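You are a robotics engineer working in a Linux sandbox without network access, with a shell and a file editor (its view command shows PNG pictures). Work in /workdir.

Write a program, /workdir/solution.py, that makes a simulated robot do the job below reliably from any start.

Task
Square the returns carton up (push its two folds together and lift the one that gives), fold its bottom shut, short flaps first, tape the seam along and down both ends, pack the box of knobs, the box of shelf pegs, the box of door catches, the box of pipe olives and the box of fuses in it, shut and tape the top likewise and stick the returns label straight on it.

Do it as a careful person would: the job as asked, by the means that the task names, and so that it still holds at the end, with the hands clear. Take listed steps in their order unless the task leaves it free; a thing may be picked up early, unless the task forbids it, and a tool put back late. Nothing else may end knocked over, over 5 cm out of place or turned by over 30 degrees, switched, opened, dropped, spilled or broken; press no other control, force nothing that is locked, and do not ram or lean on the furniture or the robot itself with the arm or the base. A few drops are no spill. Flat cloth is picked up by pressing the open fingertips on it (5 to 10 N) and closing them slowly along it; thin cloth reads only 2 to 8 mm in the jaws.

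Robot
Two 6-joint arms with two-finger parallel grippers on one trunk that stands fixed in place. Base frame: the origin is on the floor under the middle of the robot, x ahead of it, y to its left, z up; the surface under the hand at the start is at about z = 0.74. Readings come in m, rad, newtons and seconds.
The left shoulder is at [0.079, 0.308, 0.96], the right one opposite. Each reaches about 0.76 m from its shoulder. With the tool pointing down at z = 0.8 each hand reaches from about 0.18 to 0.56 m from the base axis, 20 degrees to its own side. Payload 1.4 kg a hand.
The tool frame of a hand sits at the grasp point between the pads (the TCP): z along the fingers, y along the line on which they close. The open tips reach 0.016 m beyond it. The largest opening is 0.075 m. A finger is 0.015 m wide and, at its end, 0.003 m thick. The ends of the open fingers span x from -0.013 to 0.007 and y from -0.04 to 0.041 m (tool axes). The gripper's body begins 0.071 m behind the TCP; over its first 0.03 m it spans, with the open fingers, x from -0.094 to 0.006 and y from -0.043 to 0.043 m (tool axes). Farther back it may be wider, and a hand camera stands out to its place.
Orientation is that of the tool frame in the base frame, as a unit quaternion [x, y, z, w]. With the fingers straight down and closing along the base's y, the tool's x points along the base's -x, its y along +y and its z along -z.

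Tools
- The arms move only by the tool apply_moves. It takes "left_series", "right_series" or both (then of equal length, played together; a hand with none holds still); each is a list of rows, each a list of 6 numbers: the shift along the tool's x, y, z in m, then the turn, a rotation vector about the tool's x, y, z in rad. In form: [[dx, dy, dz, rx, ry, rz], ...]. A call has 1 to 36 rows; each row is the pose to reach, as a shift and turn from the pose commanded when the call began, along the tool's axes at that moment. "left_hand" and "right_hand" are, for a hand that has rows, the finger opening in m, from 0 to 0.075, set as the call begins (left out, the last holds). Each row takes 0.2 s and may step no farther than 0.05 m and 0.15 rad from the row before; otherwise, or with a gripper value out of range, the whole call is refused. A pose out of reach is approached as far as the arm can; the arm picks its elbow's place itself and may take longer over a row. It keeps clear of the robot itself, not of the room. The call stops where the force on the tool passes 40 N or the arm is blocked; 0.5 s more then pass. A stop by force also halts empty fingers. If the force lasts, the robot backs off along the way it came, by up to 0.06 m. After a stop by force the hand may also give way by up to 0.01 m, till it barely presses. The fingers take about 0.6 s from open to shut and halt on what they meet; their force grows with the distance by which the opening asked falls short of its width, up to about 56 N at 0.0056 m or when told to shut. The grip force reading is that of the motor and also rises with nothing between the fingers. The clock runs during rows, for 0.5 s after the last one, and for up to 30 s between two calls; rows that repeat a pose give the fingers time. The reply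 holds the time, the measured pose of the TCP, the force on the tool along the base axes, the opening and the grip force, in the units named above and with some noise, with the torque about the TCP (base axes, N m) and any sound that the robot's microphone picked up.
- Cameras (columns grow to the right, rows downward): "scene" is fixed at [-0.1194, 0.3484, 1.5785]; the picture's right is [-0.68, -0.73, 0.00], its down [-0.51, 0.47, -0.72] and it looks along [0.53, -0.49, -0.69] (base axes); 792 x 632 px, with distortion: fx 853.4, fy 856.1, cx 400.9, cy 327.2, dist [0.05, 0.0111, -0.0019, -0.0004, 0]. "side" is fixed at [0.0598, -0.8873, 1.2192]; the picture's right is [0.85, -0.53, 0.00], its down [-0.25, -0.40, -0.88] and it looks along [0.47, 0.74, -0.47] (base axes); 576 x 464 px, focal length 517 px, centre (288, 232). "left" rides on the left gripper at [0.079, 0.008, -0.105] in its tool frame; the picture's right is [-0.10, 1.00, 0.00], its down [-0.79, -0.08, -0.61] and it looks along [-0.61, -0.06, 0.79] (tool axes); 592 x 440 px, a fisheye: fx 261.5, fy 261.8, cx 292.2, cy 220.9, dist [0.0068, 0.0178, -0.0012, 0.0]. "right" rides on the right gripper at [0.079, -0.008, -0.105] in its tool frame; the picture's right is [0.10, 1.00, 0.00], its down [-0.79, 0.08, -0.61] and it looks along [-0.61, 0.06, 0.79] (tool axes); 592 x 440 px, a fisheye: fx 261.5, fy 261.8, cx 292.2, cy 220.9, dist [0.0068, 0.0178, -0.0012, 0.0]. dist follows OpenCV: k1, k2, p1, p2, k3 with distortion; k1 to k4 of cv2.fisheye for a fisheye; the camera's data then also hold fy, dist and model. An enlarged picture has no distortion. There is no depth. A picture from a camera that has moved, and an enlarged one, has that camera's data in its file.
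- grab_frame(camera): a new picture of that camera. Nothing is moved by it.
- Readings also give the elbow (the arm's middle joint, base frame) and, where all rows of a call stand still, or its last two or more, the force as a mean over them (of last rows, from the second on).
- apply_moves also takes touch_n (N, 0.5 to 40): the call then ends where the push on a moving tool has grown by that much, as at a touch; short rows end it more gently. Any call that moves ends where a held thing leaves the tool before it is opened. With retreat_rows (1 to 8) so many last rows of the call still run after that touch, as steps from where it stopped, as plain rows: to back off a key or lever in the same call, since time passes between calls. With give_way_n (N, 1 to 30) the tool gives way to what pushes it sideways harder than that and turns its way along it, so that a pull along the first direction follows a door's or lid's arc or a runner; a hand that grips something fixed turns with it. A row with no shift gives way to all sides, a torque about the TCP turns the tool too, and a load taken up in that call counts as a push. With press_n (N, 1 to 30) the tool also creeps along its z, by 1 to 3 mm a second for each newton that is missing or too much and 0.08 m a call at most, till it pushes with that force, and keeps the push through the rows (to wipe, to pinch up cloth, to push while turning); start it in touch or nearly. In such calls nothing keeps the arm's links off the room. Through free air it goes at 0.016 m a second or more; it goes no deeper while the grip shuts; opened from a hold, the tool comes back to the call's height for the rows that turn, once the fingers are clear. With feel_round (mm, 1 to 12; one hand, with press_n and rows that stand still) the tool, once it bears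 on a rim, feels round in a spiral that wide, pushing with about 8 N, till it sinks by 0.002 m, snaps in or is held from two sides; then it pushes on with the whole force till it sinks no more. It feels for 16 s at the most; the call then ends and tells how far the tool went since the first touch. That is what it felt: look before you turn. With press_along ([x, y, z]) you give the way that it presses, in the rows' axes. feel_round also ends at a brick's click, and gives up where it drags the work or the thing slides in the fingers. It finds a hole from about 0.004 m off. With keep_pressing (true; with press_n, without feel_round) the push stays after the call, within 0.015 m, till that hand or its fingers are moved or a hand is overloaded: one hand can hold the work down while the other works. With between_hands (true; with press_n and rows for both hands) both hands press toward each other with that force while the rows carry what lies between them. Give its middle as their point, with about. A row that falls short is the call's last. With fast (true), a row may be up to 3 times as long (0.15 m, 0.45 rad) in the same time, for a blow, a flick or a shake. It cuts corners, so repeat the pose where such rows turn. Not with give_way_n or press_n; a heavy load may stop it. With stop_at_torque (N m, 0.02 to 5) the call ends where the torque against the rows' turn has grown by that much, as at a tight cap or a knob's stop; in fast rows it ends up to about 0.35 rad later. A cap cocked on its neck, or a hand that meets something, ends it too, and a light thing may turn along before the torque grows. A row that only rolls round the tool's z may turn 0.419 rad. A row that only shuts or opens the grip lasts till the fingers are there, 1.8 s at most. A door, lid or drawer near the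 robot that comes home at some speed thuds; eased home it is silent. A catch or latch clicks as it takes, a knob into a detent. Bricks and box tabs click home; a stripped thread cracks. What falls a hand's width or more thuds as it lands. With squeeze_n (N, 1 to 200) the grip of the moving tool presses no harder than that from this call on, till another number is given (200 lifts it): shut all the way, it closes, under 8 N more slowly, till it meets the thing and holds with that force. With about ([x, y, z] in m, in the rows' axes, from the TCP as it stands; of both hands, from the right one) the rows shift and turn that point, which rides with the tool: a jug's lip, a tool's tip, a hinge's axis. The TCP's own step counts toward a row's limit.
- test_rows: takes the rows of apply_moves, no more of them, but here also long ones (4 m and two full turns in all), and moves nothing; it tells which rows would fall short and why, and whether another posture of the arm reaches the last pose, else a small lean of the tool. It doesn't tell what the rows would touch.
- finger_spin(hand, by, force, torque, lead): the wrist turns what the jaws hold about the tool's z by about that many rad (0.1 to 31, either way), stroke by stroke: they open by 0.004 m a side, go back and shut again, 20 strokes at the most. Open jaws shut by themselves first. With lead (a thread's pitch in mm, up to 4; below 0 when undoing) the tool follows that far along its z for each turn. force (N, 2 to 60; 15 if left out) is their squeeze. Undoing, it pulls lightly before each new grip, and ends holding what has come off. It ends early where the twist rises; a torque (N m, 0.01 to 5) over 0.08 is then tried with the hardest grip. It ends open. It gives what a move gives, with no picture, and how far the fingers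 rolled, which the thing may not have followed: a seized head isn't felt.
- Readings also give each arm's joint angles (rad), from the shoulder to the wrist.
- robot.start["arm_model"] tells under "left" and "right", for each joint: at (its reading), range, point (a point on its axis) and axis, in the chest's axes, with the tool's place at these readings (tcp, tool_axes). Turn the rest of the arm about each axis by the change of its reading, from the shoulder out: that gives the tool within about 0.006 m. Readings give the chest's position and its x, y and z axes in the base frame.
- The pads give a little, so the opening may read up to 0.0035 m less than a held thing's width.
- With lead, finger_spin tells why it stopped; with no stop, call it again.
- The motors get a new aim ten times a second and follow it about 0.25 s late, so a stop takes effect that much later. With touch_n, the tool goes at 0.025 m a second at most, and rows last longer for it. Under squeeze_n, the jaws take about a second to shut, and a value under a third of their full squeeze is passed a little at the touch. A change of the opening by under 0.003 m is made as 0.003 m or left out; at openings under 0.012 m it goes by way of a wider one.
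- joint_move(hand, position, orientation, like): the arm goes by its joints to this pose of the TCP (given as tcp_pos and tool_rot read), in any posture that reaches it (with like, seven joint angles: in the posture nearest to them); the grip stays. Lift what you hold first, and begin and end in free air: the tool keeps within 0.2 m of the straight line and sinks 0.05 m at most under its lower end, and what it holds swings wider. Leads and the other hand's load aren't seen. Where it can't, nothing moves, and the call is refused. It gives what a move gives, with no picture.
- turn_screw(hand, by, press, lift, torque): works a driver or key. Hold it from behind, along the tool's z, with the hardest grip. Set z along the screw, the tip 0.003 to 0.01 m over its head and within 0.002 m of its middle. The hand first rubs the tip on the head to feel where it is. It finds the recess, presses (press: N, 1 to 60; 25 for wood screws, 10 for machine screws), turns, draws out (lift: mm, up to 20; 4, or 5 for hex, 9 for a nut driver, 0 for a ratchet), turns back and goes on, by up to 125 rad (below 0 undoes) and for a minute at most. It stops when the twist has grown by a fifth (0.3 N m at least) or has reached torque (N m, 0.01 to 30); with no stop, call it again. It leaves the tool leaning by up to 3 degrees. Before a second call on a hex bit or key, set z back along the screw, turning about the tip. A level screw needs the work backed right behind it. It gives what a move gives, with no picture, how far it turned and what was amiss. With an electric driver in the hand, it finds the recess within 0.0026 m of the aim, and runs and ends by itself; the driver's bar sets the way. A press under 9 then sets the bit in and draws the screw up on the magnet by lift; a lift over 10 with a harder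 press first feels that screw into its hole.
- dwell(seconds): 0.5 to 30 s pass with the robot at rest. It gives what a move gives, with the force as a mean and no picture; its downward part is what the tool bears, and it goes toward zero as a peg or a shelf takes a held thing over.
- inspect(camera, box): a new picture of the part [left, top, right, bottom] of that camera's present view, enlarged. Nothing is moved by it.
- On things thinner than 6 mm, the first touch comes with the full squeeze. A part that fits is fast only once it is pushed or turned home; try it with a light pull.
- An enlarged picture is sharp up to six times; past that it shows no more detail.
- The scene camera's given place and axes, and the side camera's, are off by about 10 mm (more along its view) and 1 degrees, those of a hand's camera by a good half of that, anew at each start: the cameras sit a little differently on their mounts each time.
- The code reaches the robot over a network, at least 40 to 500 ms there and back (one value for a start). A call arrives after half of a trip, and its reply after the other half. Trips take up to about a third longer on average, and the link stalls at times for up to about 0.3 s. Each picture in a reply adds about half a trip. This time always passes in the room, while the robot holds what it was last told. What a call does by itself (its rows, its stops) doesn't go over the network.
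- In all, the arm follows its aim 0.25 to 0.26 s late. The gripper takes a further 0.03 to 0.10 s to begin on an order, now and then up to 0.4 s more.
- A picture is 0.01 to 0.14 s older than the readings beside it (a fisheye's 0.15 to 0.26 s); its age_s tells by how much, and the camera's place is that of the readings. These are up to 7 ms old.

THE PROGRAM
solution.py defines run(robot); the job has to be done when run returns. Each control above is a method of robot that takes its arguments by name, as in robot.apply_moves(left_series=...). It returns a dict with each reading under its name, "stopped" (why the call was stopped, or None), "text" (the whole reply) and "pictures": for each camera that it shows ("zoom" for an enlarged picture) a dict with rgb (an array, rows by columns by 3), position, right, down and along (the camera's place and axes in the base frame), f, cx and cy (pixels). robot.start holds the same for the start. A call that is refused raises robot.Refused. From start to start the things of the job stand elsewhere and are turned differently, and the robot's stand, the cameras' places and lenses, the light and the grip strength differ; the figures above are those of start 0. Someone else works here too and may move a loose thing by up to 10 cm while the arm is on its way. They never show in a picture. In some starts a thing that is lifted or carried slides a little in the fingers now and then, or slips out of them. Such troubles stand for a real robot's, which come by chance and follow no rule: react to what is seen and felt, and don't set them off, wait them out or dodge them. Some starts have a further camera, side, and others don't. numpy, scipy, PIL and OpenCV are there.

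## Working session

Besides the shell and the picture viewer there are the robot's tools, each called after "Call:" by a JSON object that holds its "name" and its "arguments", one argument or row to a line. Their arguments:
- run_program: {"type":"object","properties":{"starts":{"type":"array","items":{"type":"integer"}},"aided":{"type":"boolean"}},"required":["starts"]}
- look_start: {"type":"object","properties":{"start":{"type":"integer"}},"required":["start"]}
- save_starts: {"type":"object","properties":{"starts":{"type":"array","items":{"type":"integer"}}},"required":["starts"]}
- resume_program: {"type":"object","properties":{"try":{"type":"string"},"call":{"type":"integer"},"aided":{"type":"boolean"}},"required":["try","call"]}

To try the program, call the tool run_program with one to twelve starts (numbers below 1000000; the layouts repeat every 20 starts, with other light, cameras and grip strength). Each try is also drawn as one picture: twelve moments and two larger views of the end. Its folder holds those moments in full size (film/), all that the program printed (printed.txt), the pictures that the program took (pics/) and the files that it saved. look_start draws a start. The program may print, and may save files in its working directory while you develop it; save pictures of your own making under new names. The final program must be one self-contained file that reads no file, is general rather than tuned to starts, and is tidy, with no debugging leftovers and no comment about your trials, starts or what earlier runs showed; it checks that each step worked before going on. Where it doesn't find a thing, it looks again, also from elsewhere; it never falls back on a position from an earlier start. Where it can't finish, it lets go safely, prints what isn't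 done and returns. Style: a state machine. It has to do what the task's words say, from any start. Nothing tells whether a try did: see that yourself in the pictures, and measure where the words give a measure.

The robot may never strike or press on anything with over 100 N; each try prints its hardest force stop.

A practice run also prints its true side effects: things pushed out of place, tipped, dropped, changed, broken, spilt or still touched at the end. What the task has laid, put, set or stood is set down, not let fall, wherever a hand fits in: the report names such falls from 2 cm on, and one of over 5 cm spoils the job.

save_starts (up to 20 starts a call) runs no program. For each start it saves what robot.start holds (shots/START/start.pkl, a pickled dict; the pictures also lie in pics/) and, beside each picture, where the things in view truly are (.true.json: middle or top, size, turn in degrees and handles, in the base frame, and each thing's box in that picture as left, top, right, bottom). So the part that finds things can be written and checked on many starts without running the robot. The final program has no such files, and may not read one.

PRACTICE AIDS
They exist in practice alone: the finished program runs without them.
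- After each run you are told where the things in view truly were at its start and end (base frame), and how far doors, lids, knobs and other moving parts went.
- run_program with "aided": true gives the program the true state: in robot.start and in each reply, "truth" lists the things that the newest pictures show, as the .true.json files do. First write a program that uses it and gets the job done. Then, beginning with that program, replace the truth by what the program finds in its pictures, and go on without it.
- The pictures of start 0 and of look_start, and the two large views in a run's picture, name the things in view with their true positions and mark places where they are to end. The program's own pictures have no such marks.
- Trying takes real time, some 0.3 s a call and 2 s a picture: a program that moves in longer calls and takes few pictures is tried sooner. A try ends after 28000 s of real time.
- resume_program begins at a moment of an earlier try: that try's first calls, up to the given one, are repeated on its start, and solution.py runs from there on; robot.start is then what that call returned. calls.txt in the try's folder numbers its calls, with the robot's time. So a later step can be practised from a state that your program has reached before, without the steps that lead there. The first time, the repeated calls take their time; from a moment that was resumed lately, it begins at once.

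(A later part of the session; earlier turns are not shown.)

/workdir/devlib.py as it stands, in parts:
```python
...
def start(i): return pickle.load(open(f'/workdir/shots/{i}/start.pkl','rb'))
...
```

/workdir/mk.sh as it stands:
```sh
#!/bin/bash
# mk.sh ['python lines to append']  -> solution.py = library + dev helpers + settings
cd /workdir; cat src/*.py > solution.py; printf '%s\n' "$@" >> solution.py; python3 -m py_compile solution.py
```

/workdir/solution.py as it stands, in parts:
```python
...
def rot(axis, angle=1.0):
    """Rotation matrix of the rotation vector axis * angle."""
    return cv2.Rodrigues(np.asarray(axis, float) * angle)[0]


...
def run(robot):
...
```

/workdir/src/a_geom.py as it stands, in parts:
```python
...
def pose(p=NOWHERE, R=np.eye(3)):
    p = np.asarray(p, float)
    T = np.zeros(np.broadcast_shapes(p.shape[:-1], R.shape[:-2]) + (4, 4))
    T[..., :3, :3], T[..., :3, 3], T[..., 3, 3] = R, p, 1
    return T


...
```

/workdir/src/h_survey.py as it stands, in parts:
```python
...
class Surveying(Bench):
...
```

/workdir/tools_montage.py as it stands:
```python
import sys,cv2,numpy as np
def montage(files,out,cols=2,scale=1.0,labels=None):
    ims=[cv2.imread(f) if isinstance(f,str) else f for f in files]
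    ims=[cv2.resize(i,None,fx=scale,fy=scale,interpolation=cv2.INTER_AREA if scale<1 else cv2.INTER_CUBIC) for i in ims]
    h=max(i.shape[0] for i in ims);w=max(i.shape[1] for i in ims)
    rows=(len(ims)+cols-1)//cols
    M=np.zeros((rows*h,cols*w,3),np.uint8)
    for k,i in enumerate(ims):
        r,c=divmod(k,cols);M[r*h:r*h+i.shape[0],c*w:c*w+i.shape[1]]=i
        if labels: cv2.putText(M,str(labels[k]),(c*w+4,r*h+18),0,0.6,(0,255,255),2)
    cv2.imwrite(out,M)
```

```bash
cd /workdir && ./mk.sh 'STOP=("CLEAR",)' && mkdir -p tmp/fake_start5 && cd tmp/fake_start5 && rm -rf * && cat > ../fake.py <<'E'
import sys;sys.path.insert(0,'/workdir')
import devlib as D,numpy as np,solution as S,time
class R:
    class Refused(Exception): pass
    def __init__(s): s.start=D.start(5);s._n=1;s.r={k:v for k,v in s.start.items() if k!='pictures'};s.r['stopped']=None
    def apply_moves(s,**k):
        s._n+=1
        for h in S.HANDS:
            if h+'_series' in k:
                T=S.pose(s.r[h+'_tcp_pos'],S.Rotation.from_quat(s.r[h+'_tool_rot']).as_matrix());r=k[h+'_series'][-1];T=T@S.pose(r[:3],S.rot(r[3:]))
                s.r[h+'_tcp_pos']=T[:3,3].tolist();s.r[h+'_tool_rot']=S.Rotation.from_matrix(T[:3,:3]).as_quat().tolist()
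        s.r['time_s']+=0.2*len(k.get('left_series') or k['right_series'])+0.7
        return dict(s.r)
    def dwell(s,seconds): return dict(s.r)
    def grab_frame(s,camera): s._n+=1;return {**s.r,'pictures':{camera:s.start['pictures'][camera]}}
    def inspect(s,camera,box): return s.grab_frame(camera)
lf=S.Surveying.learn_from
S.Surveying.learn_from=lambda s,v:(lf(s,v) if v.camera not in S.HANDS else True)
S.TRIES=1
t=time.time();S.run(R());print(time.time()-t)
E
python3 ../fake.py; cut -c1-200 trace.txt | tail -50
```

```text
While trying to find the things: the pipe olives can't be found.
Not done: find the things; make room for the carton; square the carton up; stand it on end; fold the bottom's short flaps; fold the bottom's long flaps; tape the bottom; turn the carton over; pack the boxes; fold the top's short flaps; fold the top's long flaps; tape the top; put the tape gun back; stick the label on.
8.849437713623047
=== SURVEY call 0 t=0.0 real 0
  see flat [1] sc share 1.00 n 150 1.00 p [ 0.415 -0.281  0.747] wall [ 0.415 -0.196  0.742] yaw -89.7 up 0.00 corner 2 flaps [0, 0, 0, 0]
  plan get a view: 103.2781 (480 of 3240)
  plan get a view: 102.9047 (128 of 3240)
    [2] t=3.3 l p=[382,-42,987] e=[1,-5,0] a=1 F=[0,0,0] w=75 r p=[374,-353,975] e=[-1,0,0] a=1 F=[0,0,1] w=75 | arm_model: {'left': {'at': [-0.42953, 0.11118, 0.0, 1.55509, 1.46677, 1.58005, -0.42481
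  plan get a view: 113.1620 (130 of 3240)
  plan get a view: 113.1771 (455 of 3240)
    [5] t=4.4 l p=[382,-42,987] e=[1,-5,0] a=1 F=[0,0,0] w=75 r p=[374,-353,975] e=[-1,0,0] a=1 F=[0,0,1] w=75 | arm_model: {'left': {'at': [-0.42953, 0.11118, 0.0, 1.55509, 1.46677, 1.58005, -0.42481
  plan get a view: 113.1771 (480 of 3240)
  plan get a view: 113.1620 (128 of 3240)
    [8] t=5.5 l p=[382,-42,987] e=[1,-5,0] a=1 F=[0,0,0] w=75 r p=[374,-353,975] e=[-1,0,0] a=1 F=[0,0,1] w=75 | arm_model: {'left': {'at': [-0.42953, 0.11118, 0.0, 1.55509, 1.46677, 1.58005, -0.42481
  plan get a view: 113.1620 (130 of 3240)
  plan get a view: 113.1771 (455 of 3240)
    [11] t=6.6 l p=[382,-42,987] e=[1,-5,0] a=1 F=[0,0,0] w=75 r p=[374,-353,975] e=[-1,0,0] a=1 F=[0,0,1] w=75 | arm_model: {'left': {'at': [-0.42953, 0.11118, 0.0, 1.55509, 1.46677, 1.58005, -0.4248
  plan get a view: 113.1771 (480 of 3240)
  plan get a view: 113.1620 (128 of 3240)
    [14] t=7.7 l p=[382,-42,987] e=[1,-5,0] a=1 F=[0,0,0] w=75 r p=[374,-353,975] e=[-1,0,0] a=1 F=[0,0,1] w=75 | arm_model: {'left': {'at': [-0.42953, 0.11118, 0.0, 1.55509, 1.46677, 1.58005, -0.4248
  plan get a view: 105.3340 (302 of 2160)
  plan get a view: 105.1043 (249 of 2160)
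    [17] t=9.8 l p=[409,163,960] e=[-2,4,1] a=1 F=[0,0,0] w=75 r p=[430,-543,952] e=[2,-4,0] a=1 F=[0,0,1] w=75 | arm_model: {'left': {'at': [-0.42953, 0.11118, 0.0, 1.55509, 1.46677, 1.58005, -0.4248
  see learn [21] sc share 1.00 n 142 1.00 p [ 0.415 -0.281  0.747] wall [ 0.415 -0.196  0.742] yaw -89.7 up 0.00 corner 2 flaps [0, 0, 0, 0]
  see learn [21] si share 0.94 n 125 0.94 p [ 0.414 -0.278  0.747] wall [ 0.414 -0.193  0.742] yaw -89.9 up 0.00 corner 2 flaps [0, 0, 0, 0]
card [ 0.765 -0.222  0.74 ] -0.0
table [[0.23, 0.9], [-0.85, 0.35]]
  see locate tape gun [21] le+ri+le+ri+le+ri+le+ri+le+ri+le+ri+sc+si share 0.74 n 176 0.76/0.46/0.98 p [ 0.443 -0.616  0.766] yaw 10.6
  see locate knobs [21] le+ri+le+ri+le+ri+le+ri+le+ri+le+ri+sc+si share 1.00 n 66 1.00/1.00/1.00 p [0.288 0.098 0.758] yaw 82.7
  see locate shelf pegs [21] le+ri+le+ri+le+ri+le+ri+le+ri+le+ri+sc+si share 0.71 n 72 0.71/0.71/0.71 p [0.405 0.096 0.755] yaw 17.2
  see locate door catches [21] le+ri+le+ri+le+ri+le+ri+le+ri+le+ri+sc+si share 0.80 n 60 0.80/0.80/0.80 p [0.411 0.194 0.756] yaw 14.4
  see locate pipe olives [21] le+ri+le+ri+le+ri+le+ri+le+ri+le+ri+sc+si share 0.12 n 78 0.12/0.12/0.12 p [0.672 0.029 0.756] yaw 104.0
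  see locate fuses [21] le+ri+le+ri+le+ri+le+ri+le+ri+le+ri+sc+si share 0.00 n 66 0.00/0.00/0.00 p [0.589 0.049 0.754] yaw 116.4
  see locate label [21] le+ri+le+ri+le+ri+le+ri+le+ri+le+ri+sc+si share 0.12 n 52 0.10/0.12/0.12 p [0.532 0.113 0.815] yaw 127.8
  see find pipe olives: nothing
  plan get a view: 102.4713 (431 of 3240)
    [26] t=11.3 l p=[406,91,929] e=[2,-4,-1] a=1 F=[0,0,0] w=75 | arm_model: {'left': {'at': [-0.42953, 0.11118, 0.0, 1.55509, 1.46677, 1.58005, -0.42481], 'range': [[-2.58309, 3.01942], [-1.53589, 2.
  see find pipe olives [30] sc+si+le+ri share 0.21 n 70 0.12/0.19/0.39 p [0.652 0.035 0.756] yaw 151.9
  plan get a view: 102.4761 (461 of 3240)
    [31] t=13.4 l p=[383,175,938] e=[-3,4,1] a=1 F=[0,0,0] w=75 | arm_model: {'left': {'at': [-0.42953, 0.11118, 0.0, 1.55509, 1.46677, 1.58005, -0.42481], 'range': [[-2.58309, 3.01942], [-1.53589, 2.
  see find pipe olives [35] sc+si+le+ri share 0.21 n 70 0.12/0.19/0.39 p [0.652 0.035 0.756] yaw 151.9
  plan get a view: 102.1786 (450 of 3240)
    [36] t=16.1 r p=[398,-181,927] e=[-5,2,1] a=1 F=[0,0,1] w=75 | arm_model: {'left': {'at': [-0.42953, 0.11118, 0.0, 1.55509, 1.46677, 1.58005, -0.42481], 'range': [[-2.58309, 3.01942], [-1.53589, 2
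  see find pipe olives [40] sc+si+le+ri share 0.28 n 78 0.00/0.04/0.81 p [0.638 0.03  0.755] yaw 129.7
!!! TROUBLE SURVEY the pipe olives can't be found
    [41] t=17.0 l p=[380,179,940] e=[-3,4,1] a=1 F=[0,0,0] w=75 r p=[393,-179,929] e=[-5,2,1] a=1 F=[0,0,1] w=75 | arm_model: {'left': {'at': [-0.42953, 0.11118, 0.0, 1.55509, 1.46677, 1.58005, -0.424
    [42] t=18.3 l p=[380,179,940] e=[-3,4,1] a=1 F=[0,0,0] w=75 r p=[393,-179,929] e=[-5,2,1] a=1 F=[0,0,1] w=75 | arm_model: {'left': {'at': [-0.42953, 0.11118, 0.0, 1.55509, 1.46677, 1.58005, -0.424
```

Call:
{"name": "run_program", "arguments": {
  "starts": [0,21,2,23,4,25,6,27,8,29],
  "aided": true
}}

```text
start 0: the program crashed; ended at 0 s after 1 calls; force stops 0; side effects: none; picture: runs/046_start0/film.png
truly, at the start (base frame, m): returns carton middle [0.429, -0.235, 0.742], turned -83.0 degrees; box of knobs middle [0.407, -0.046, 0.758], turned 76.0 degrees; returns carton inside top [0.385, -0.24, 0.828], turned -83.0 degrees; box of shelf pegs middle [0.35, 0.102, 0.755], turned 19.0 degrees; box of door catches middle [0.514, 0.089, 0.757], turned -113.0 degrees; box of pipe olives middle [0.516, -0.035, 0.756], turned -37.0 degrees; box of fuses middle [0.399, 0.252, 0.754], turned -30.0 degrees; returns label middle [0.654, 0.06, 0.815], turned -97.0 degrees; returns carton left bottom flap middle [0.335, -0.211, 0.749], turned to 0.0 degrees (shut 90.0, open 0.0); returns carton front bottom flap middle [0.336, -0.246, 0.742], turned to 0.0 degrees (shut 90.0, open 0.0); returns carton left wall middle [0.425, -0.2, 0.749], turned to 2.0 degrees (shut 90.0, open 0.0); returns carton back bottom flap middle [0.357, -0.415, 0.752], turned to 0.0 degrees (shut 90.0, open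 0.0); returns carton left top flap middle [0.514, -0.189, 0.749], turned to 0.0 degrees (shut 90.0, open 0.0); returns carton front top flap middle [0.522, -0.223, 0.742], turned to 0.0 degrees (shut 90.0, open 0.0); returns carton back wall middle [0.45, -0.403, 0.752], turned to 178.0 degrees (shut 90.0, open 0.0); returns carton right bottom flap middle [0.365, -0.449, 0.745], turned to -0.0 degrees (shut 90.0, open 0.0)
truly, at the end (base frame, m): returns carton middle [0.429, -0.235, 0.742], turned -83.0 degrees; box of knobs middle [0.407, -0.046, 0.758], turned 76.0 degrees; returns carton inside top [0.385, -0.24, 0.828], turned -83.0 degrees; box of shelf pegs middle [0.35, 0.102, 0.755], turned 19.0 degrees; box of door catches middle [0.514, 0.089, 0.757], turned -113.0 degrees; box of pipe olives middle [0.516, -0.035, 0.756], turned -37.0 degrees; box of fuses middle [0.399, 0.252, 0.754], turned -30.0 degrees; returns label middle [0.654, 0.06, 0.815], turned -97.0 degrees; returns carton left bottom flap middle [0.335, -0.211, 0.749], turned to 0.0 degrees (shut 90.0, open 0.0); returns carton front bottom flap middle [0.336, -0.246, 0.742], turned to 0.0 degrees (shut 90.0, open 0.0); returns carton left wall middle [0.425, -0.2, 0.749], turned to 2.0 degrees (shut 90.0, open 0.0); returns carton back bottom flap middle [0.357, -0.415, 0.752], turned to 0.0 degrees (shut 90.0, open 0.0); returns carton left top flap middle [0.514, -0.189, 0.749], turned to 0.0 degrees (shut 90.0, open 0.0); returns carton front top flap middle [0.522, -0.223, 0.742], turned to 0.0 degrees (shut 90.0, open 0.0); returns carton back wall middle [0.45, -0.403, 0.752], turned to 178.0 degrees (shut 90.0, open 0.0); returns carton right bottom flap middle [0.365, -0.449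, 0.745], turned to -0.0 degrees (shut 90.0, open 0.0)
truly, parts that move: returns carton left bottom flap turns from 90 (shut) to 0 (open) degrees: 0 at the start, 0 to 0 on the way, 0 at the end; returns carton front bottom flap turns from 90 (shut) to 0 (open) degrees: 0 at the start, 0 to 0 on the way, 0 at the end; returns carton left wall turns from 90 (shut) to 0 (open) degrees: 2 at the start, 2 to 2 on the way, 2 at the end; returns carton back bottom flap turns from 90 (shut) to 0 (open) degrees: 0 at the start, 0 to 0 on the way, 0 at the end; returns carton left top flap turns from 90 (shut) to 0 (open) degrees: 0 at the start, 0 to 0 on the way, 0 at the end; returns carton front top flap turns from 90 (shut) to 0 (open) degrees: 0 at the start, 0 to 0 on the way, 0 at the end; returns carton back wall turns from 90 (shut) to 0 (open) degrees: 178 at the start, 178 to 178 on the way, 178 at the end; returns carton right bottom flap turns from 90 (shut) to 0 (open) degrees: -0 at the start, -0 to -0 on the way, -0 at the end
Traceback (most recent call last):
  File "solution.py", line 2800, in run
    try: (EXPERIMENT or Job.run)(job)
         ~~~~~~~~~~~~~~~~~~~~~~~^^^^^
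  File "solution.py", line 2658, in run
    self.state = self.steps()[self.state]() or STATES[STATES.index(self.state) + 1]
                 ~~~~~~~~~~~~~~~~~~~~~~~~^^
  File "solution.py", line 1548, in survey
    self.find_flat_carton()
    ~~~~~~~~~~~~~~~~~~~~~^^
  File "solution.py", line 1562, in find_flat_carton
    view = self.eyes.take("scene")
  File "solution.py", line 1172, in take
    self.motion.read(reply)
    ~~~~~~~~~~~~~~~~^^^^^^^
  File "solution.py", line 482, in read
    arm.read(reply)
    ~~~~~~~~^^^^^^^
  File "solution.py", line 426, in read
    R = Rotation.from_quat(reply[self.hand + "_tool_rot"]).as_matrix()
                           ~~~~~^^^^^^^^^^^^^^^^^^^^^^^^^
KeyError: 'left_tool_rot'

start 21: the program crashed; ended at 0 s after 1 calls; force stops 0; side effects: none; picture: runs/046_start21/film.png
truly, at the start (base frame, m): returns carton middle [0.477, -0.344, 0.742], turned -82.0 degrees; box of knobs middle [0.54, -0.133, 0.758], turned 134.0 degrees; returns carton inside top [0.433, -0.35, 0.828], turned -82.0 degrees; box of shelf pegs middle [0.439, 0.0, 0.755], turned -162.0 degrees; box of door catches middle [0.485, 0.133, 0.757], turned -170.0 degrees; box of pipe olives middle [0.576, -0.022, 0.756], turned -120.0 degrees; box of fuses middle [0.682, -0.095, 0.754], turned -15.0 degrees; returns label middle [0.671, 0.045, 0.815], turned -76.0 degrees; returns carton left bottom flap middle [0.383, -0.321, 0.749], turned to 0.0 degrees (shut 90.0, open 0.0); returns carton front bottom flap middle [0.384, -0.357, 0.742], turned to 0.0 degrees (shut 90.0, open 0.0); returns carton left wall middle [0.472, -0.309, 0.749], turned to 2.0 degrees (shut 90.0, open 0.0); returns carton back bottom flap middle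 [0.407, -0.525, 0.752], turned to 0.0 degrees (shut 90.0, open 0.0); returns carton left top flap middle [0.561, -0.297, 0.749], turned to 0.0 degrees (shut 90.0, open 0.0); returns carton right bottom flap middle [0.416, -0.559, 0.745], turned to -0.0 degrees (shut 90.0, open 0.0); returns carton front top flap middle [0.57, -0.331, 0.742], turned to 0.0 degrees (shut 90.0, open 0.0); returns carton back wall middle [0.5, -0.512, 0.752], turned to 178.0 degrees (shut 90.0, open 0.0)
truly, at the end (base frame, m): returns carton middle [0.477, -0.344, 0.742], turned -82.0 degrees; box of knobs middle [0.54, -0.133, 0.758], turned 134.0 degrees; returns carton inside top [0.433, -0.35, 0.828], turned -82.0 degrees; box of shelf pegs middle [0.439, 0.0, 0.755], turned -162.0 degrees; box of door catches middle [0.485, 0.133, 0.757], turned -170.0 degrees; box of pipe olives middle [0.576, -0.022, 0.756], turned -120.0 degrees; box of fuses middle [0.682, -0.095, 0.754], turned -15.0 degrees; returns label middle [0.671, 0.045, 0.815], turned -76.0 degrees; returns carton left bottom flap middle [0.383, -0.321, 0.749], turned to 0.0 degrees (shut 90.0, open 0.0); returns carton front bottom flap middle [0.384, -0.357, 0.742], turned to 0.0 degrees (shut 90.0, open 0.0); returns carton left wall middle [0.472, -0.309, 0.749], turned to 2.0 degrees (shut 90.0, open 0.0); returns carton back bottom flap middle [0.407, -0.525, 0.752], turned to 0.0 degrees (shut 90.0, open 0.0); returns carton left top flap middle [0.561, -0.297, 0.749], turned to 0.0 degrees (shut 90.0, open 0.0); returns carton right bottom flap middle [0.416, -0.559, 0.745], turned to -0.0 degrees (shut 90.0, open 0.0); returns carton front top flap middle [0.57, -0.331, 0.742], turned to 0.0 degrees (shut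 90.0, open 0.0); returns carton back wall middle [0.5, -0.512, 0.752], turned to 178.0 degrees (shut 90.0, open 0.0)
truly, parts that move: returns carton left bottom flap turns from 90 (shut) to 0 (open) degrees: 0 at the start, 0 to 0 on the way, 0 at the end; returns carton front bottom flap turns from 90 (shut) to 0 (open) degrees: 0 at the start, 0 to 0 on the way, 0 at the end; returns carton left wall turns from 90 (shut) to 0 (open) degrees: 2 at the start, 2 to 2 on the way, 2 at the end; returns carton back bottom flap turns from 90 (shut) to 0 (open) degrees: 0 at the start, 0 to 0 on the way, 0 at the end; returns carton left top flap turns from 90 (shut) to 0 (open) degrees: 0 at the start, 0 to 0 on the way, 0 at the end; returns carton right bottom flap turns from 90 (shut) to 0 (open) degrees: -0 at the start, -0 to -0 on the way, -0 at the end; returns carton front top flap turns from 90 (shut) to 0 (open) degrees: 0 at the start, 0 to 0 on the way, 0 at the end; returns carton back wall turns from 90 (shut) to 0 (open) degrees: 178 at the start, 178 to 178 on the way, 178 at the end
Traceback (most recent call last):
  File "solution.py", line 2800, in run
    try: (EXPERIMENT or Job.run)(job)
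         ~~~~~~~~~~~~~~~~~~~~~~~^^^^^
  File "solution.py", line 2658, in run
    self.state = self.steps()[self.state]() or STATES[STATES.index(self.state) + 1]
                 ~~~~~~~~~~~~~~~~~~~~~~~~^^
  File "solution.py", line 1548, in survey
    self.find_flat_carton()
    ~~~~~~~~~~~~~~~~~~~~~^^
  File "solution.py", line 1562, in find_flat_carton
    view = self.eyes.take("scene")
  File "solution.py", line 1172, in take
    self.motion.read(reply)
    ~~~~~~~~~~~~~~~~^^^^^^^
  File "solution.py", line 482, in read
    arm.read(reply)
    ~~~~~~~~^^^^^^^
  File "solution.py", line 426, in read
    R = Rotation.from_quat(reply[self.hand + "_tool_rot"]).as_matrix()
                           ~~~~~^^^^^^^^^^^^^^^^^^^^^^^^^
KeyError: 'left_tool_rot'

start 2: the program crashed; ended at 0 s after 1 calls; force stops 0; side effects: none; picture: runs/046_start2/film.png
truly, at the start (base frame, m): returns carton middle [0.492, -0.187, 0.742], turned -71.0 degrees; box of knobs middle [0.366, -0.014, 0.758], turned 0.0 degrees; returns carton inside top [0.45, -0.201, 0.828], turned -71.0 degrees; box of shelf pegs middle [0.457, 0.068, 0.755], turned -19.0 degrees; box of door catches middle [0.416, 0.155, 0.757], turned 171.0 degrees; box of pipe olives middle [0.362, 0.07, 0.756], turned -69.0 degrees; box of fuses middle [0.649, -0.008, 0.754], turned 135.0 degrees; returns label middle [0.606, 0.123, 0.815], turned -64.0 degrees; returns carton left bottom flap middle [0.396, -0.182, 0.749], turned to 0.0 degrees (shut 90.0, open 0.0); returns carton front bottom flap middle [0.403, -0.217, 0.742], turned to 0.0 degrees (shut 90.0, open 0.0); returns carton left wall middle [0.481, -0.153, 0.749], turned to 2.0 degrees (shut 90.0, open 0.0); returns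 carton back bottom flap middle [0.457, -0.378, 0.752], turned to 0.0 degrees (shut 90.0, open 0.0); returns carton left top flap middle [0.566, -0.125, 0.749], turned to 0.0 degrees (shut 90.0, open 0.0); returns carton front top flap middle [0.581, -0.157, 0.742], turned to 0.0 degrees (shut 90.0, open 0.0); returns carton back wall middle [0.546, -0.348, 0.752], turned to 178.0 degrees (shut 90.0, open 0.0); returns carton right bottom flap middle [0.472, -0.41, 0.745], turned to -0.0 degrees (shut 90.0, open 0.0)
truly, at the end (base frame, m): returns carton middle [0.492, -0.187, 0.742], turned -71.0 degrees; box of knobs middle [0.366, -0.014, 0.758], turned 0.0 degrees; returns carton inside top [0.45, -0.201, 0.828], turned -71.0 degrees; box of shelf pegs middle [0.457, 0.068, 0.755], turned -19.0 degrees; box of door catches middle [0.416, 0.155, 0.757], turned 171.0 degrees; box of pipe olives middle [0.362, 0.07, 0.756], turned -69.0 degrees; box of fuses middle [0.649, -0.008, 0.754], turned 135.0 degrees; returns label middle [0.606, 0.123, 0.815], turned -64.0 degrees; returns carton left bottom flap middle [0.396, -0.182, 0.749], turned to 0.0 degrees (shut 90.0, open 0.0); returns carton front bottom flap middle [0.403, -0.217, 0.742], turned to 0.0 degrees (shut 90.0, open 0.0); returns carton left wall middle [0.481, -0.153, 0.749], turned to 2.0 degrees (shut 90.0, open 0.0); returns carton back bottom flap middle [0.457, -0.378, 0.752], turned to 0.0 degrees (shut 90.0, open 0.0); returns carton left top flap middle [0.566, -0.125, 0.749], turned to 0.0 degrees (shut 90.0, open 0.0); returns carton front top flap middle [0.581, -0.157, 0.742], turned to 0.0 degrees (shut 90.0, open 0.0); returns carton back wall middle [0.546, -0.348, 0.752], turned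 to 178.0 degrees (shut 90.0, open 0.0); returns carton right bottom flap middle [0.472, -0.41, 0.745], turned to -0.0 degrees (shut 90.0, open 0.0)
truly, parts that move: returns carton left bottom flap turns from 90 (shut) to 0 (open) degrees: 0 at the start, 0 to 0 on the way, 0 at the end; returns carton front bottom flap turns from 90 (shut) to 0 (open) degrees: 0 at the start, 0 to 0 on the way, 0 at the end; returns carton left wall turns from 90 (shut) to 0 (open) degrees: 2 at the start, 2 to 2 on the way, 2 at the end; returns carton back bottom flap turns from 90 (shut) to 0 (open) degrees: 0 at the start, 0 to 0 on the way, 0 at the end; returns carton left top flap turns from 90 (shut) to 0 (open) degrees: 0 at the start, 0 to 0 on the way, 0 at the end; returns carton front top flap turns from 90 (shut) to 0 (open) degrees: 0 at the start, 0 to 0 on the way, 0 at the end; returns carton back wall turns from 90 (shut) to 0 (open) degrees: 178 at the start, 178 to 178 on the way, 178 at the end; returns carton right bottom flap turns from 90 (shut) to 0 (open) degrees: -0 at the start, -0 to -0 on the way, -0 at the end
Traceback (most recent call last):
  File "solution.py", line 2800, in run
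    try: (EXPERIMENT or Job.run)(job)
         ~~~~~~~~~~~~~~~~~~~~~~~^^^^^
  File "solution.py", line 2658, in run
    self.state = self.steps()[self.state]() or STATES[STATES.index(self.state) + 1]
                 ~~~~~~~~~~~~~~~~~~~~~~~~^^
  File "solution.py", line 1548, in survey
    self.find_flat_carton()
    ~~~~~~~~~~~~~~~~~~~~~^^
  File "solution.py", line 1562, in find_flat_carton
    view = self.eyes.take("scene")
  File "solution.py", line 1172, in take
    self.motion.read(reply)
    ~~~~~~~~~~~~~~~~^^^^^^^
  File "solution.py", line 482, in read
    arm.read(reply)
    ~~~~~~~~^^^^^^^
  File "solution.py", line 426, in read
    R = Rotation.from_quat(reply[self.hand + "_tool_rot"]).as_matrix()
                           ~~~~~^^^^^^^^^^^^^^^^^^^^^^^^^
KeyError: 'left_tool_rot'

start 23: the program crashed; ended at 1 s after 1 calls; force stops 0; side effects: none; picture: runs/046_start23/film.png
truly, at the start (base frame, m): returns carton middle [0.408, -0.199, 0.742], turned -70.0 degrees; box of knobs middle [0.345, 0.019, 0.758], turned 7.0 degrees; returns carton inside top [0.367, -0.214, 0.828], turned -70.0 degrees; box of shelf pegs middle [0.455, 0.074, 0.755], turned 13.0 degrees; box of door catches middle [0.402, 0.175, 0.757], turned -140.0 degrees; box of pipe olives middle [0.479, 0.0, 0.756], turned 5.0 degrees; box of fuses middle [0.591, -0.034, 0.754], turned -157.0 degrees; returns label middle [0.589, 0.101, 0.815], turned -53.0 degrees; returns carton left bottom flap middle [0.312, -0.197, 0.749], turned to 0.0 degrees (shut 90.0, open 0.0); returns carton front bottom flap middle [0.32, -0.231, 0.742], turned to 0.0 degrees (shut 90.0, open 0.0); returns carton left wall middle [0.396, -0.166, 0.749], turned to 2.0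 degrees (shut 90.0, open 0.0); returns carton left top flap middle [0.481, -0.135, 0.749], turned to 0.0 degrees (shut 90.0, open 0.0); returns carton back bottom flap middle [0.379, -0.391, 0.752], turned to 0.0 degrees (shut 90.0, open 0.0); returns carton front top flap middle [0.497, -0.166, 0.742], turned to 0.0 degrees (shut 90.0, open 0.0); returns carton back wall middle [0.467, -0.358, 0.752], turned to 178.0 degrees (shut 90.0, open 0.0); returns carton right bottom flap middle [0.395, -0.422, 0.745], turned to -0.0 degrees (shut 90.0, open 0.0)
truly, at the end (base frame, m): returns carton middle [0.408, -0.199, 0.742], turned -70.0 degrees; box of knobs middle [0.345, 0.019, 0.758], turned 7.0 degrees; returns carton inside top [0.367, -0.214, 0.828], turned -70.0 degrees; box of shelf pegs middle [0.455, 0.074, 0.755], turned 13.0 degrees; box of door catches middle [0.402, 0.175, 0.757], turned -140.0 degrees; box of pipe olives middle [0.479, 0.0, 0.756], turned 5.0 degrees; box of fuses middle [0.591, -0.034, 0.754], turned -157.0 degrees; returns label middle [0.589, 0.101, 0.815], turned -53.0 degrees; returns carton left bottom flap middle [0.312, -0.197, 0.749], turned to 0.0 degrees (shut 90.0, open 0.0); returns carton front bottom flap middle [0.32, -0.231, 0.742], turned to 0.0 degrees (shut 90.0, open 0.0); returns carton left wall middle [0.396, -0.166, 0.749], turned to 2.0 degrees (shut 90.0, open 0.0); returns carton left top flap middle [0.481, -0.135, 0.749], turned to 0.0 degrees (shut 90.0, open 0.0); returns carton back bottom flap middle [0.379, -0.391, 0.752], turned to 0.0 degrees (shut 90.0, open 0.0); returns carton front top flap middle [0.497, -0.166, 0.742], turned to 0.0 degrees (shut 90.0, open 0.0); returns carton back wall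 middle [0.467, -0.358, 0.752], turned to 178.0 degrees (shut 90.0, open 0.0); returns carton right bottom flap middle [0.395, -0.422, 0.745], turned to -0.0 degrees (shut 90.0, open 0.0)
truly, parts that move: returns carton left bottom flap turns from 90 (shut) to 0 (open) degrees: 0 at the start, 0 to 0 on the way, 0 at the end; returns carton front bottom flap turns from 90 (shut) to 0 (open) degrees: 0 at the start, 0 to 0 on the way, 0 at the end; returns carton left wall turns from 90 (shut) to 0 (open) degrees: 2 at the start, 2 to 2 on the way, 2 at the end; returns carton left top flap turns from 90 (shut) to 0 (open) degrees: 0 at the start, 0 to 0 on the way, 0 at the end; returns carton back bottom flap turns from 90 (shut) to 0 (open) degrees: 0 at the start, 0 to 0 on the way, 0 at the end; returns carton front top flap turns from 90 (shut) to 0 (open) degrees: 0 at the start, 0 to 0 on the way, 0 at the end; returns carton back wall turns from 90 (shut) to 0 (open) degrees: 178 at the start, 178 to 178 on the way, 178 at the end; returns carton right bottom flap turns from 90 (shut) to 0 (open) degrees: -0 at the start, -0 to -0 on the way, -0 at the end
Traceback (most recent call last):
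  File "solution.py", line 2800, in run
    try: (EXPERIMENT or Job.run)(job)
         ~~~~~~~~~~~~~~~~~~~~~~~^^^^^
  File "solution.py", line 2658, in run
    self.state = self.steps()[self.state]() or STATES[STATES.index(self.state) + 1]
                 ~~~~~~~~~~~~~~~~~~~~~~~~^^
  File "solution.py", line 1548, in survey
    self.find_flat_carton()
    ~~~~~~~~~~~~~~~~~~~~~^^
  File "solution.py", line 1562, in find_flat_carton
    view = self.eyes.take("scene")
  File "solution.py", line 1172, in take
    self.motion.read(reply)
    ~~~~~~~~~~~~~~~~^^^^^^^
  File "solution.py", line 482, in read
    arm.read(reply)
    ~~~~~~~~^^^^^^^
  File "solution.py", line 426, in read
    R = Rotation.from_quat(reply[self.hand + "_tool_rot"]).as_matrix()
                           ~~~~~^^^^^^^^^^^^^^^^^^^^^^^^^
KeyError: 'left_tool_rot'

start 4: the program crashed; ended at 1 s after 1 calls; force stops 0; side effects: none; picture: runs/046_start4/film.png
truly, at the start (base frame, m): returns carton middle [0.368, -0.279, 0.742], turned -73.0 degrees; box of knobs middle [0.381, -0.052, 0.758], turned -13.0 degrees; returns carton inside top [0.326, -0.292, 0.828], turned -73.0 degrees; box of shelf pegs middle [0.601, 0.165, 0.755], turned -20.0 degrees; box of door catches middle [0.298, 0.156, 0.757], turned 100.0 degrees; box of pipe olives middle [0.398, 0.032, 0.756], turned 162.0 degrees; box of fuses middle [0.562, -0.116, 0.754], turned -141.0 degrees; returns label middle [0.53, 0.055, 0.815], turned -90.0 degrees; returns carton left bottom flap middle [0.272, -0.272, 0.749], turned to 0.0 degrees (shut 90.0, open 0.0); returns carton front bottom flap middle [0.278, -0.306, 0.742], turned to 0.0 degrees (shut 90.0, open 0.0); returns carton left wall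 middle [0.358, -0.246, 0.749], turned to 2.0 degrees (shut 90.0, open 0.0); returns carton back bottom flap middle [0.327, -0.469, 0.752], turned to 0.0 degrees (shut 90.0, open 0.0); returns carton left top flap middle [0.445, -0.22, 0.749], turned to 0.0 degrees (shut 90.0, open 0.0); returns carton back wall middle [0.417, -0.442, 0.752], turned to 178.0 degrees (shut 90.0, open 0.0); returns carton front top flap middle [0.458, -0.253, 0.742], turned to 0.0 degrees (shut 90.0, open 0.0); returns carton back top flap middle [0.507, -0.415, 0.752], turned to 0.0 degrees (shut 90.0, open 0.0)
truly, at the end (base frame, m): returns carton middle [0.368, -0.279, 0.742], turned -73.0 degrees; box of knobs middle [0.381, -0.052, 0.758], turned -13.0 degrees; returns carton inside top [0.326, -0.292, 0.828], turned -73.0 degrees; box of shelf pegs middle [0.601, 0.165, 0.755], turned -20.0 degrees; box of door catches middle [0.298, 0.156, 0.757], turned 100.0 degrees; box of pipe olives middle [0.398, 0.032, 0.756], turned 162.0 degrees; box of fuses middle [0.562, -0.116, 0.754], turned -141.0 degrees; returns label middle [0.53, 0.055, 0.815], turned -90.0 degrees; returns carton left bottom flap middle [0.272, -0.272, 0.749], turned to 0.0 degrees (shut 90.0, open 0.0); returns carton front bottom flap middle [0.278, -0.306, 0.742], turned to 0.0 degrees (shut 90.0, open 0.0); returns carton left wall middle [0.358, -0.246, 0.749], turned to 2.0 degrees (shut 90.0, open 0.0); returns carton back bottom flap middle [0.327, -0.469, 0.752], turned to 0.0 degrees (shut 90.0, open 0.0); returns carton left top flap middle [0.445, -0.22, 0.749], turned to 0.0 degrees (shut 90.0, open 0.0); returns carton back wall middle [0.417, -0.442, 0.752], turned to 178.0 degrees (shut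 90.0, open 0.0); returns carton front top flap middle [0.458, -0.253, 0.742], turned to 0.0 degrees (shut 90.0, open 0.0); returns carton back top flap middle [0.507, -0.415, 0.752], turned to 0.0 degrees (shut 90.0, open 0.0)
truly, parts that move: returns carton left bottom flap turns from 90 (shut) to 0 (open) degrees: 0 at the start, 0 to 0 on the way, 0 at the end; returns carton front bottom flap turns from 90 (shut) to 0 (open) degrees: 0 at the start, 0 to 0 on the way, 0 at the end; returns carton left wall turns from 90 (shut) to 0 (open) degrees: 2 at the start, 2 to 2 on the way, 2 at the end; returns carton back bottom flap turns from 90 (shut) to 0 (open) degrees: 0 at the start, 0 to 0 on the way, 0 at the end; returns carton left top flap turns from 90 (shut) to 0 (open) degrees: 0 at the start, 0 to 0 on the way, 0 at the end; returns carton back wall turns from 90 (shut) to 0 (open) degrees: 178 at the start, 178 to 178 on the way, 178 at the end; returns carton front top flap turns from 90 (shut) to 0 (open) degrees: 0 at the start, 0 to 0 on the way, 0 at the end; returns carton back top flap turns from 90 (shut) to 0 (open) degrees: 0 at the start, 0 to 0 on the way, 0 at the end
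Traceback (most recent call last):
  File "solution.py", line 2800, in run
    try: (EXPERIMENT or Job.run)(job)
         ~~~~~~~~~~~~~~~~~~~~~~~^^^^^
  File "solution.py", line 2658, in run
    self.state = self.steps()[self.state]() or STATES[STATES.index(self.state) + 1]
                 ~~~~~~~~~~~~~~~~~~~~~~~~^^
  File "solution.py", line 1548, in survey
    self.find_flat_carton()
    ~~~~~~~~~~~~~~~~~~~~~^^
  File "solution.py", line 1562, in find_flat_carton
    view = self.eyes.take("scene")
  File "solution.py", line 1172, in take
    self.motion.read(reply)
    ~~~~~~~~~~~~~~~~^^^^^^^
  File "solution.py", line 482, in read
    arm.read(reply)
    ~~~~~~~~^^^^^^^
  File "solution.py", line 426, in read
    R = Rotation.from_quat(reply[self.hand + "_tool_rot"]).as_matrix()
                           ~~~~~^^^^^^^^^^^^^^^^^^^^^^^^^
KeyError: 'left_tool_rot'

start 25: the program crashed; ended at 1 s after 1 calls; force stops 0; side effects: none; picture: runs/046_start25/film.png
truly, at the start (base frame, m): returns carton middle [0.425, -0.195, 0.742], turned -90.0 degrees; box of knobs middle [0.269, 0.078, 0.758], turned -95.0 degrees; returns carton inside top [0.38, -0.195, 0.828], turned -90.0 degrees; box of shelf pegs middle [0.381, 0.075, 0.755], turned -163.0 degrees; box of door catches middle [0.388, 0.18, 0.757], turned 10.0 degrees; box of pipe olives middle [0.635, -0.014, 0.756], turned 130.0 degrees; box of fuses middle [0.55, -0.007, 0.754], turned 2.0 degrees; returns label middle [0.53, 0.105, 0.815], turned -90.0 degrees; returns carton left bottom flap middle [0.335, -0.16, 0.749], turned to 0.0 degrees (shut 90.0, open 0.0); returns carton front bottom flap middle [0.331, -0.195, 0.742], turned to 0.0 degrees (shut 90.0, open 0.0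); returns carton left wall middle [0.425, -0.16, 0.749], turned to 2.0 degrees (shut 90.0, open 0.0); returns carton back bottom flap middle [0.331, -0.365, 0.752], turned to 0.0 degrees (shut 90.0, open 0.0); returns carton back wall middle [0.425, -0.365, 0.752], turned to 178.0 degrees (shut 90.0, open 0.0); returns carton left top flap middle [0.515, -0.16, 0.749], turned to 0.0 degrees (shut 90.0, open 0.0); returns carton right bottom flap middle [0.335, -0.4, 0.745], turned to -0.0 degrees (shut 90.0, open 0.0); returns carton front top flap middle [0.519, -0.195, 0.742], turned to 0.0 degrees (shut 90.0, open 0.0)
truly, at the end (base frame, m): returns carton middle [0.425, -0.195, 0.742], turned -90.0 degrees; box of knobs middle [0.269, 0.078, 0.758], turned -95.0 degrees; returns carton inside top [0.38, -0.195, 0.828], turned -90.0 degrees; box of shelf pegs middle [0.381, 0.075, 0.755], turned -163.0 degrees; box of door catches middle [0.388, 0.18, 0.757], turned 10.0 degrees; box of pipe olives middle [0.635, -0.014, 0.756], turned 130.0 degrees; box of fuses middle [0.55, -0.007, 0.754], turned 2.0 degrees; returns label middle [0.53, 0.105, 0.815], turned -90.0 degrees; returns carton left bottom flap middle [0.335, -0.16, 0.749], turned to 0.0 degrees (shut 90.0, open 0.0); returns carton front bottom flap middle [0.331, -0.195, 0.742], turned to 0.0 degrees (shut 90.0, open 0.0); returns carton left wall middle [0.425, -0.16, 0.749], turned to 2.0 degrees (shut 90.0, open 0.0); returns carton back bottom flap middle [0.331, -0.365, 0.752], turned to 0.0 degrees (shut 90.0, open 0.0); returns carton back wall middle [0.425, -0.365, 0.752], turned to 178.0 degrees (shut 90.0, open 0.0); returns carton left top flap middle [0.515, -0.16, 0.749], turned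 to 0.0 degrees (shut 90.0, open 0.0); returns carton right bottom flap middle [0.335, -0.4, 0.745], turned to -0.0 degrees (shut 90.0, open 0.0); returns carton front top flap middle [0.519, -0.195, 0.742], turned to 0.0 degrees (shut 90.0, open 0.0)
truly, parts that move: returns carton left bottom flap turns from 90 (shut) to 0 (open) degrees: 0 at the start, 0 to 0 on the way, 0 at the end; returns carton front bottom flap turns from 90 (shut) to 0 (open) degrees: 0 at the start, 0 to 0 on the way, 0 at the end; returns carton left wall turns from 90 (shut) to 0 (open) degrees: 2 at the start, 2 to 2 on the way, 2 at the end; returns carton back bottom flap turns from 90 (shut) to 0 (open) degrees: 0 at the start, 0 to 0 on the way, 0 at the end; returns carton back wall turns from 90 (shut) to 0 (open) degrees: 178 at the start, 178 to 178 on the way, 178 at the end; returns carton left top flap turns from 90 (shut) to 0 (open) degrees: 0 at the start, 0 to 0 on the way, 0 at the end; returns carton right bottom flap turns from 90 (shut) to 0 (open) degrees: -0 at the start, -0 to -0 on the way, -0 at the end; returns carton front top flap turns from 90 (shut) to 0 (open) degrees: 0 at the start, 0 to 0 on the way, 0 at the end
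Traceback (most recent call last):
  File "solution.py", line 2800, in run
    try: (EXPERIMENT or Job.run)(job)
         ~~~~~~~~~~~~~~~~~~~~~~~^^^^^
  File "solution.py", line 2658, in run
    self.state = self.steps()[self.state]() or STATES[STATES.index(self.state) + 1]
                 ~~~~~~~~~~~~~~~~~~~~~~~~^^
  File "solution.py", line 1548, in survey
    self.find_flat_carton()
    ~~~~~~~~~~~~~~~~~~~~~^^
  File "solution.py", line 1562, in find_flat_carton
    view = self.eyes.take("scene")
  File "solution.py", line 1172, in take
    self.motion.read(reply)
    ~~~~~~~~~~~~~~~~^^^^^^^
  File "solution.py", line 482, in read
    arm.read(reply)
    ~~~~~~~~^^^^^^^
  File "solution.py", line 426, in read
    R = Rotation.from_quat(reply[self.hand + "_tool_rot"]).as_matrix()
                           ~~~~~^^^^^^^^^^^^^^^^^^^^^^^^^
KeyError: 'left_tool_rot'

start 6: the program crashed; ended at 0 s after 1 calls; force stops 0; side effects: none; picture: runs/046_start6/film.png
truly, at the start (base frame, m): returns carton middle [0.461, -0.215, 0.742], turned -65.0 degrees; box of knobs middle [0.468, 0.015, 0.758], turned 83.0 degrees; returns carton inside top [0.421, -0.234, 0.828], turned -65.0 degrees; box of shelf pegs middle [0.454, 0.145, 0.755], turned 133.0 degrees; box of door catches middle [0.374, 0.012, 0.757], turned -123.0 degrees; box of pipe olives middle [0.744, -0.113, 0.756], turned 114.0 degrees; box of fuses middle [0.617, -0.077, 0.754], turned -147.0 degrees; returns label middle [0.597, 0.097, 0.815], turned -79.0 degrees; returns carton left bottom flap middle [0.365, -0.221, 0.749], turned to 0.0 degrees (shut 90.0, open 0.0); returns carton front bottom flap middle [0.376, -0.255, 0.742], turned to 0.0 degrees (shut 90.0,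 open 0.0); returns carton left wall middle [0.446, -0.183, 0.749], turned to 2.0 degrees (shut 90.0, open 0.0); returns carton back bottom flap middle [0.449, -0.408, 0.752], turned to 0.0 degrees (shut 90.0, open 0.0); returns carton right bottom flap middle [0.468, -0.438, 0.745], turned to -0.0 degrees (shut 90.0, open 0.0); returns carton back wall middle [0.534, -0.368, 0.752], turned to 178.0 degrees (shut 90.0, open 0.0); returns carton left top flap middle [0.527, -0.144, 0.749], turned to 0.0 degrees (shut 90.0, open 0.0); returns carton front top flap middle [0.546, -0.174, 0.742], turned to 0.0 degrees (shut 90.0, open 0.0)
truly, at the end (base frame, m): returns carton middle [0.461, -0.215, 0.742], turned -65.0 degrees; box of knobs middle [0.468, 0.015, 0.758], turned 83.0 degrees; returns carton inside top [0.421, -0.234, 0.828], turned -65.0 degrees; box of shelf pegs middle [0.454, 0.145, 0.755], turned 133.0 degrees; box of door catches middle [0.374, 0.012, 0.757], turned -123.0 degrees; box of pipe olives middle [0.744, -0.113, 0.756], turned 114.0 degrees; box of fuses middle [0.617, -0.077, 0.754], turned -147.0 degrees; returns label middle [0.597, 0.097, 0.815], turned -79.0 degrees; returns carton left bottom flap middle [0.365, -0.221, 0.749], turned to 0.0 degrees (shut 90.0, open 0.0); returns carton front bottom flap middle [0.376, -0.255, 0.742], turned to 0.0 degrees (shut 90.0, open 0.0); returns carton left wall middle [0.446, -0.183, 0.749], turned to 2.0 degrees (shut 90.0, open 0.0); returns carton back bottom flap middle [0.449, -0.408, 0.752], turned to 0.0 degrees (shut 90.0, open 0.0); returns carton right bottom flap middle [0.468, -0.438, 0.745], turned to -0.0 degrees (shut 90.0, open 0.0); returns carton left top flap middle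 [0.527, -0.144, 0.749], turned to 0.0 degrees (shut 90.0, open 0.0); returns carton back wall middle [0.534, -0.368, 0.752], turned to 178.0 degrees (shut 90.0, open 0.0); returns carton front top flap middle [0.546, -0.174, 0.742], turned to 0.0 degrees (shut 90.0, open 0.0)
truly, parts that move: returns carton left bottom flap turns from 90 (shut) to 0 (open) degrees: 0 at the start, 0 to 0 on the way, 0 at the end; returns carton front bottom flap turns from 90 (shut) to 0 (open) degrees: 0 at the start, 0 to 0 on the way, 0 at the end; returns carton left wall turns from 90 (shut) to 0 (open) degrees: 2 at the start, 2 to 2 on the way, 2 at the end; returns carton back bottom flap turns from 90 (shut) to 0 (open) degrees: 0 at the start, 0 to 0 on the way, 0 at the end; returns carton right bottom flap turns from 90 (shut) to 0 (open) degrees: -0 at the start, -0 to -0 on the way, -0 at the end; returns carton back wall turns from 90 (shut) to 0 (open) degrees: 178 at the start, 178 to 178 on the way, 178 at the end; returns carton left top flap turns from 90 (shut) to 0 (open) degrees: 0 at the start, 0 to 0 on the way, 0 at the end; returns carton front top flap turns from 90 (shut) to 0 (open) degrees: 0 at the start, 0 to 0 on the way, 0 at the end
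Traceback (most recent call last):
  File "solution.py", line 2800, in run
    try: (EXPERIMENT or Job.run)(job)
         ~~~~~~~~~~~~~~~~~~~~~~~^^^^^
  File "solution.py", line 2658, in run
    self.state = self.steps()[self.state]() or STATES[STATES.index(self.state) + 1]
                 ~~~~~~~~~~~~~~~~~~~~~~~~^^
  File "solution.py", line 1548, in survey
    self.find_flat_carton()
    ~~~~~~~~~~~~~~~~~~~~~^^
  File "solution.py", line 1562, in find_flat_carton
    view = self.eyes.take("scene")
  File "solution.py", line 1172, in take
    self.motion.read(reply)
    ~~~~~~~~~~~~~~~~^^^^^^^
  File "solution.py", line 482, in read
    arm.read(reply)
    ~~~~~~~~^^^^^^^
  File "solution.py", line 426, in read
    R = Rotation.from_quat(reply[self.hand + "_tool_rot"]).as_matrix()
                           ~~~~~^^^^^^^^^^^^^^^^^^^^^^^^^
KeyError: 'left_tool_rot'

start 27: the program crashed; ended at 0 s after 1 calls; force stops 0; side effects: none; picture: runs/046_start27/film.png
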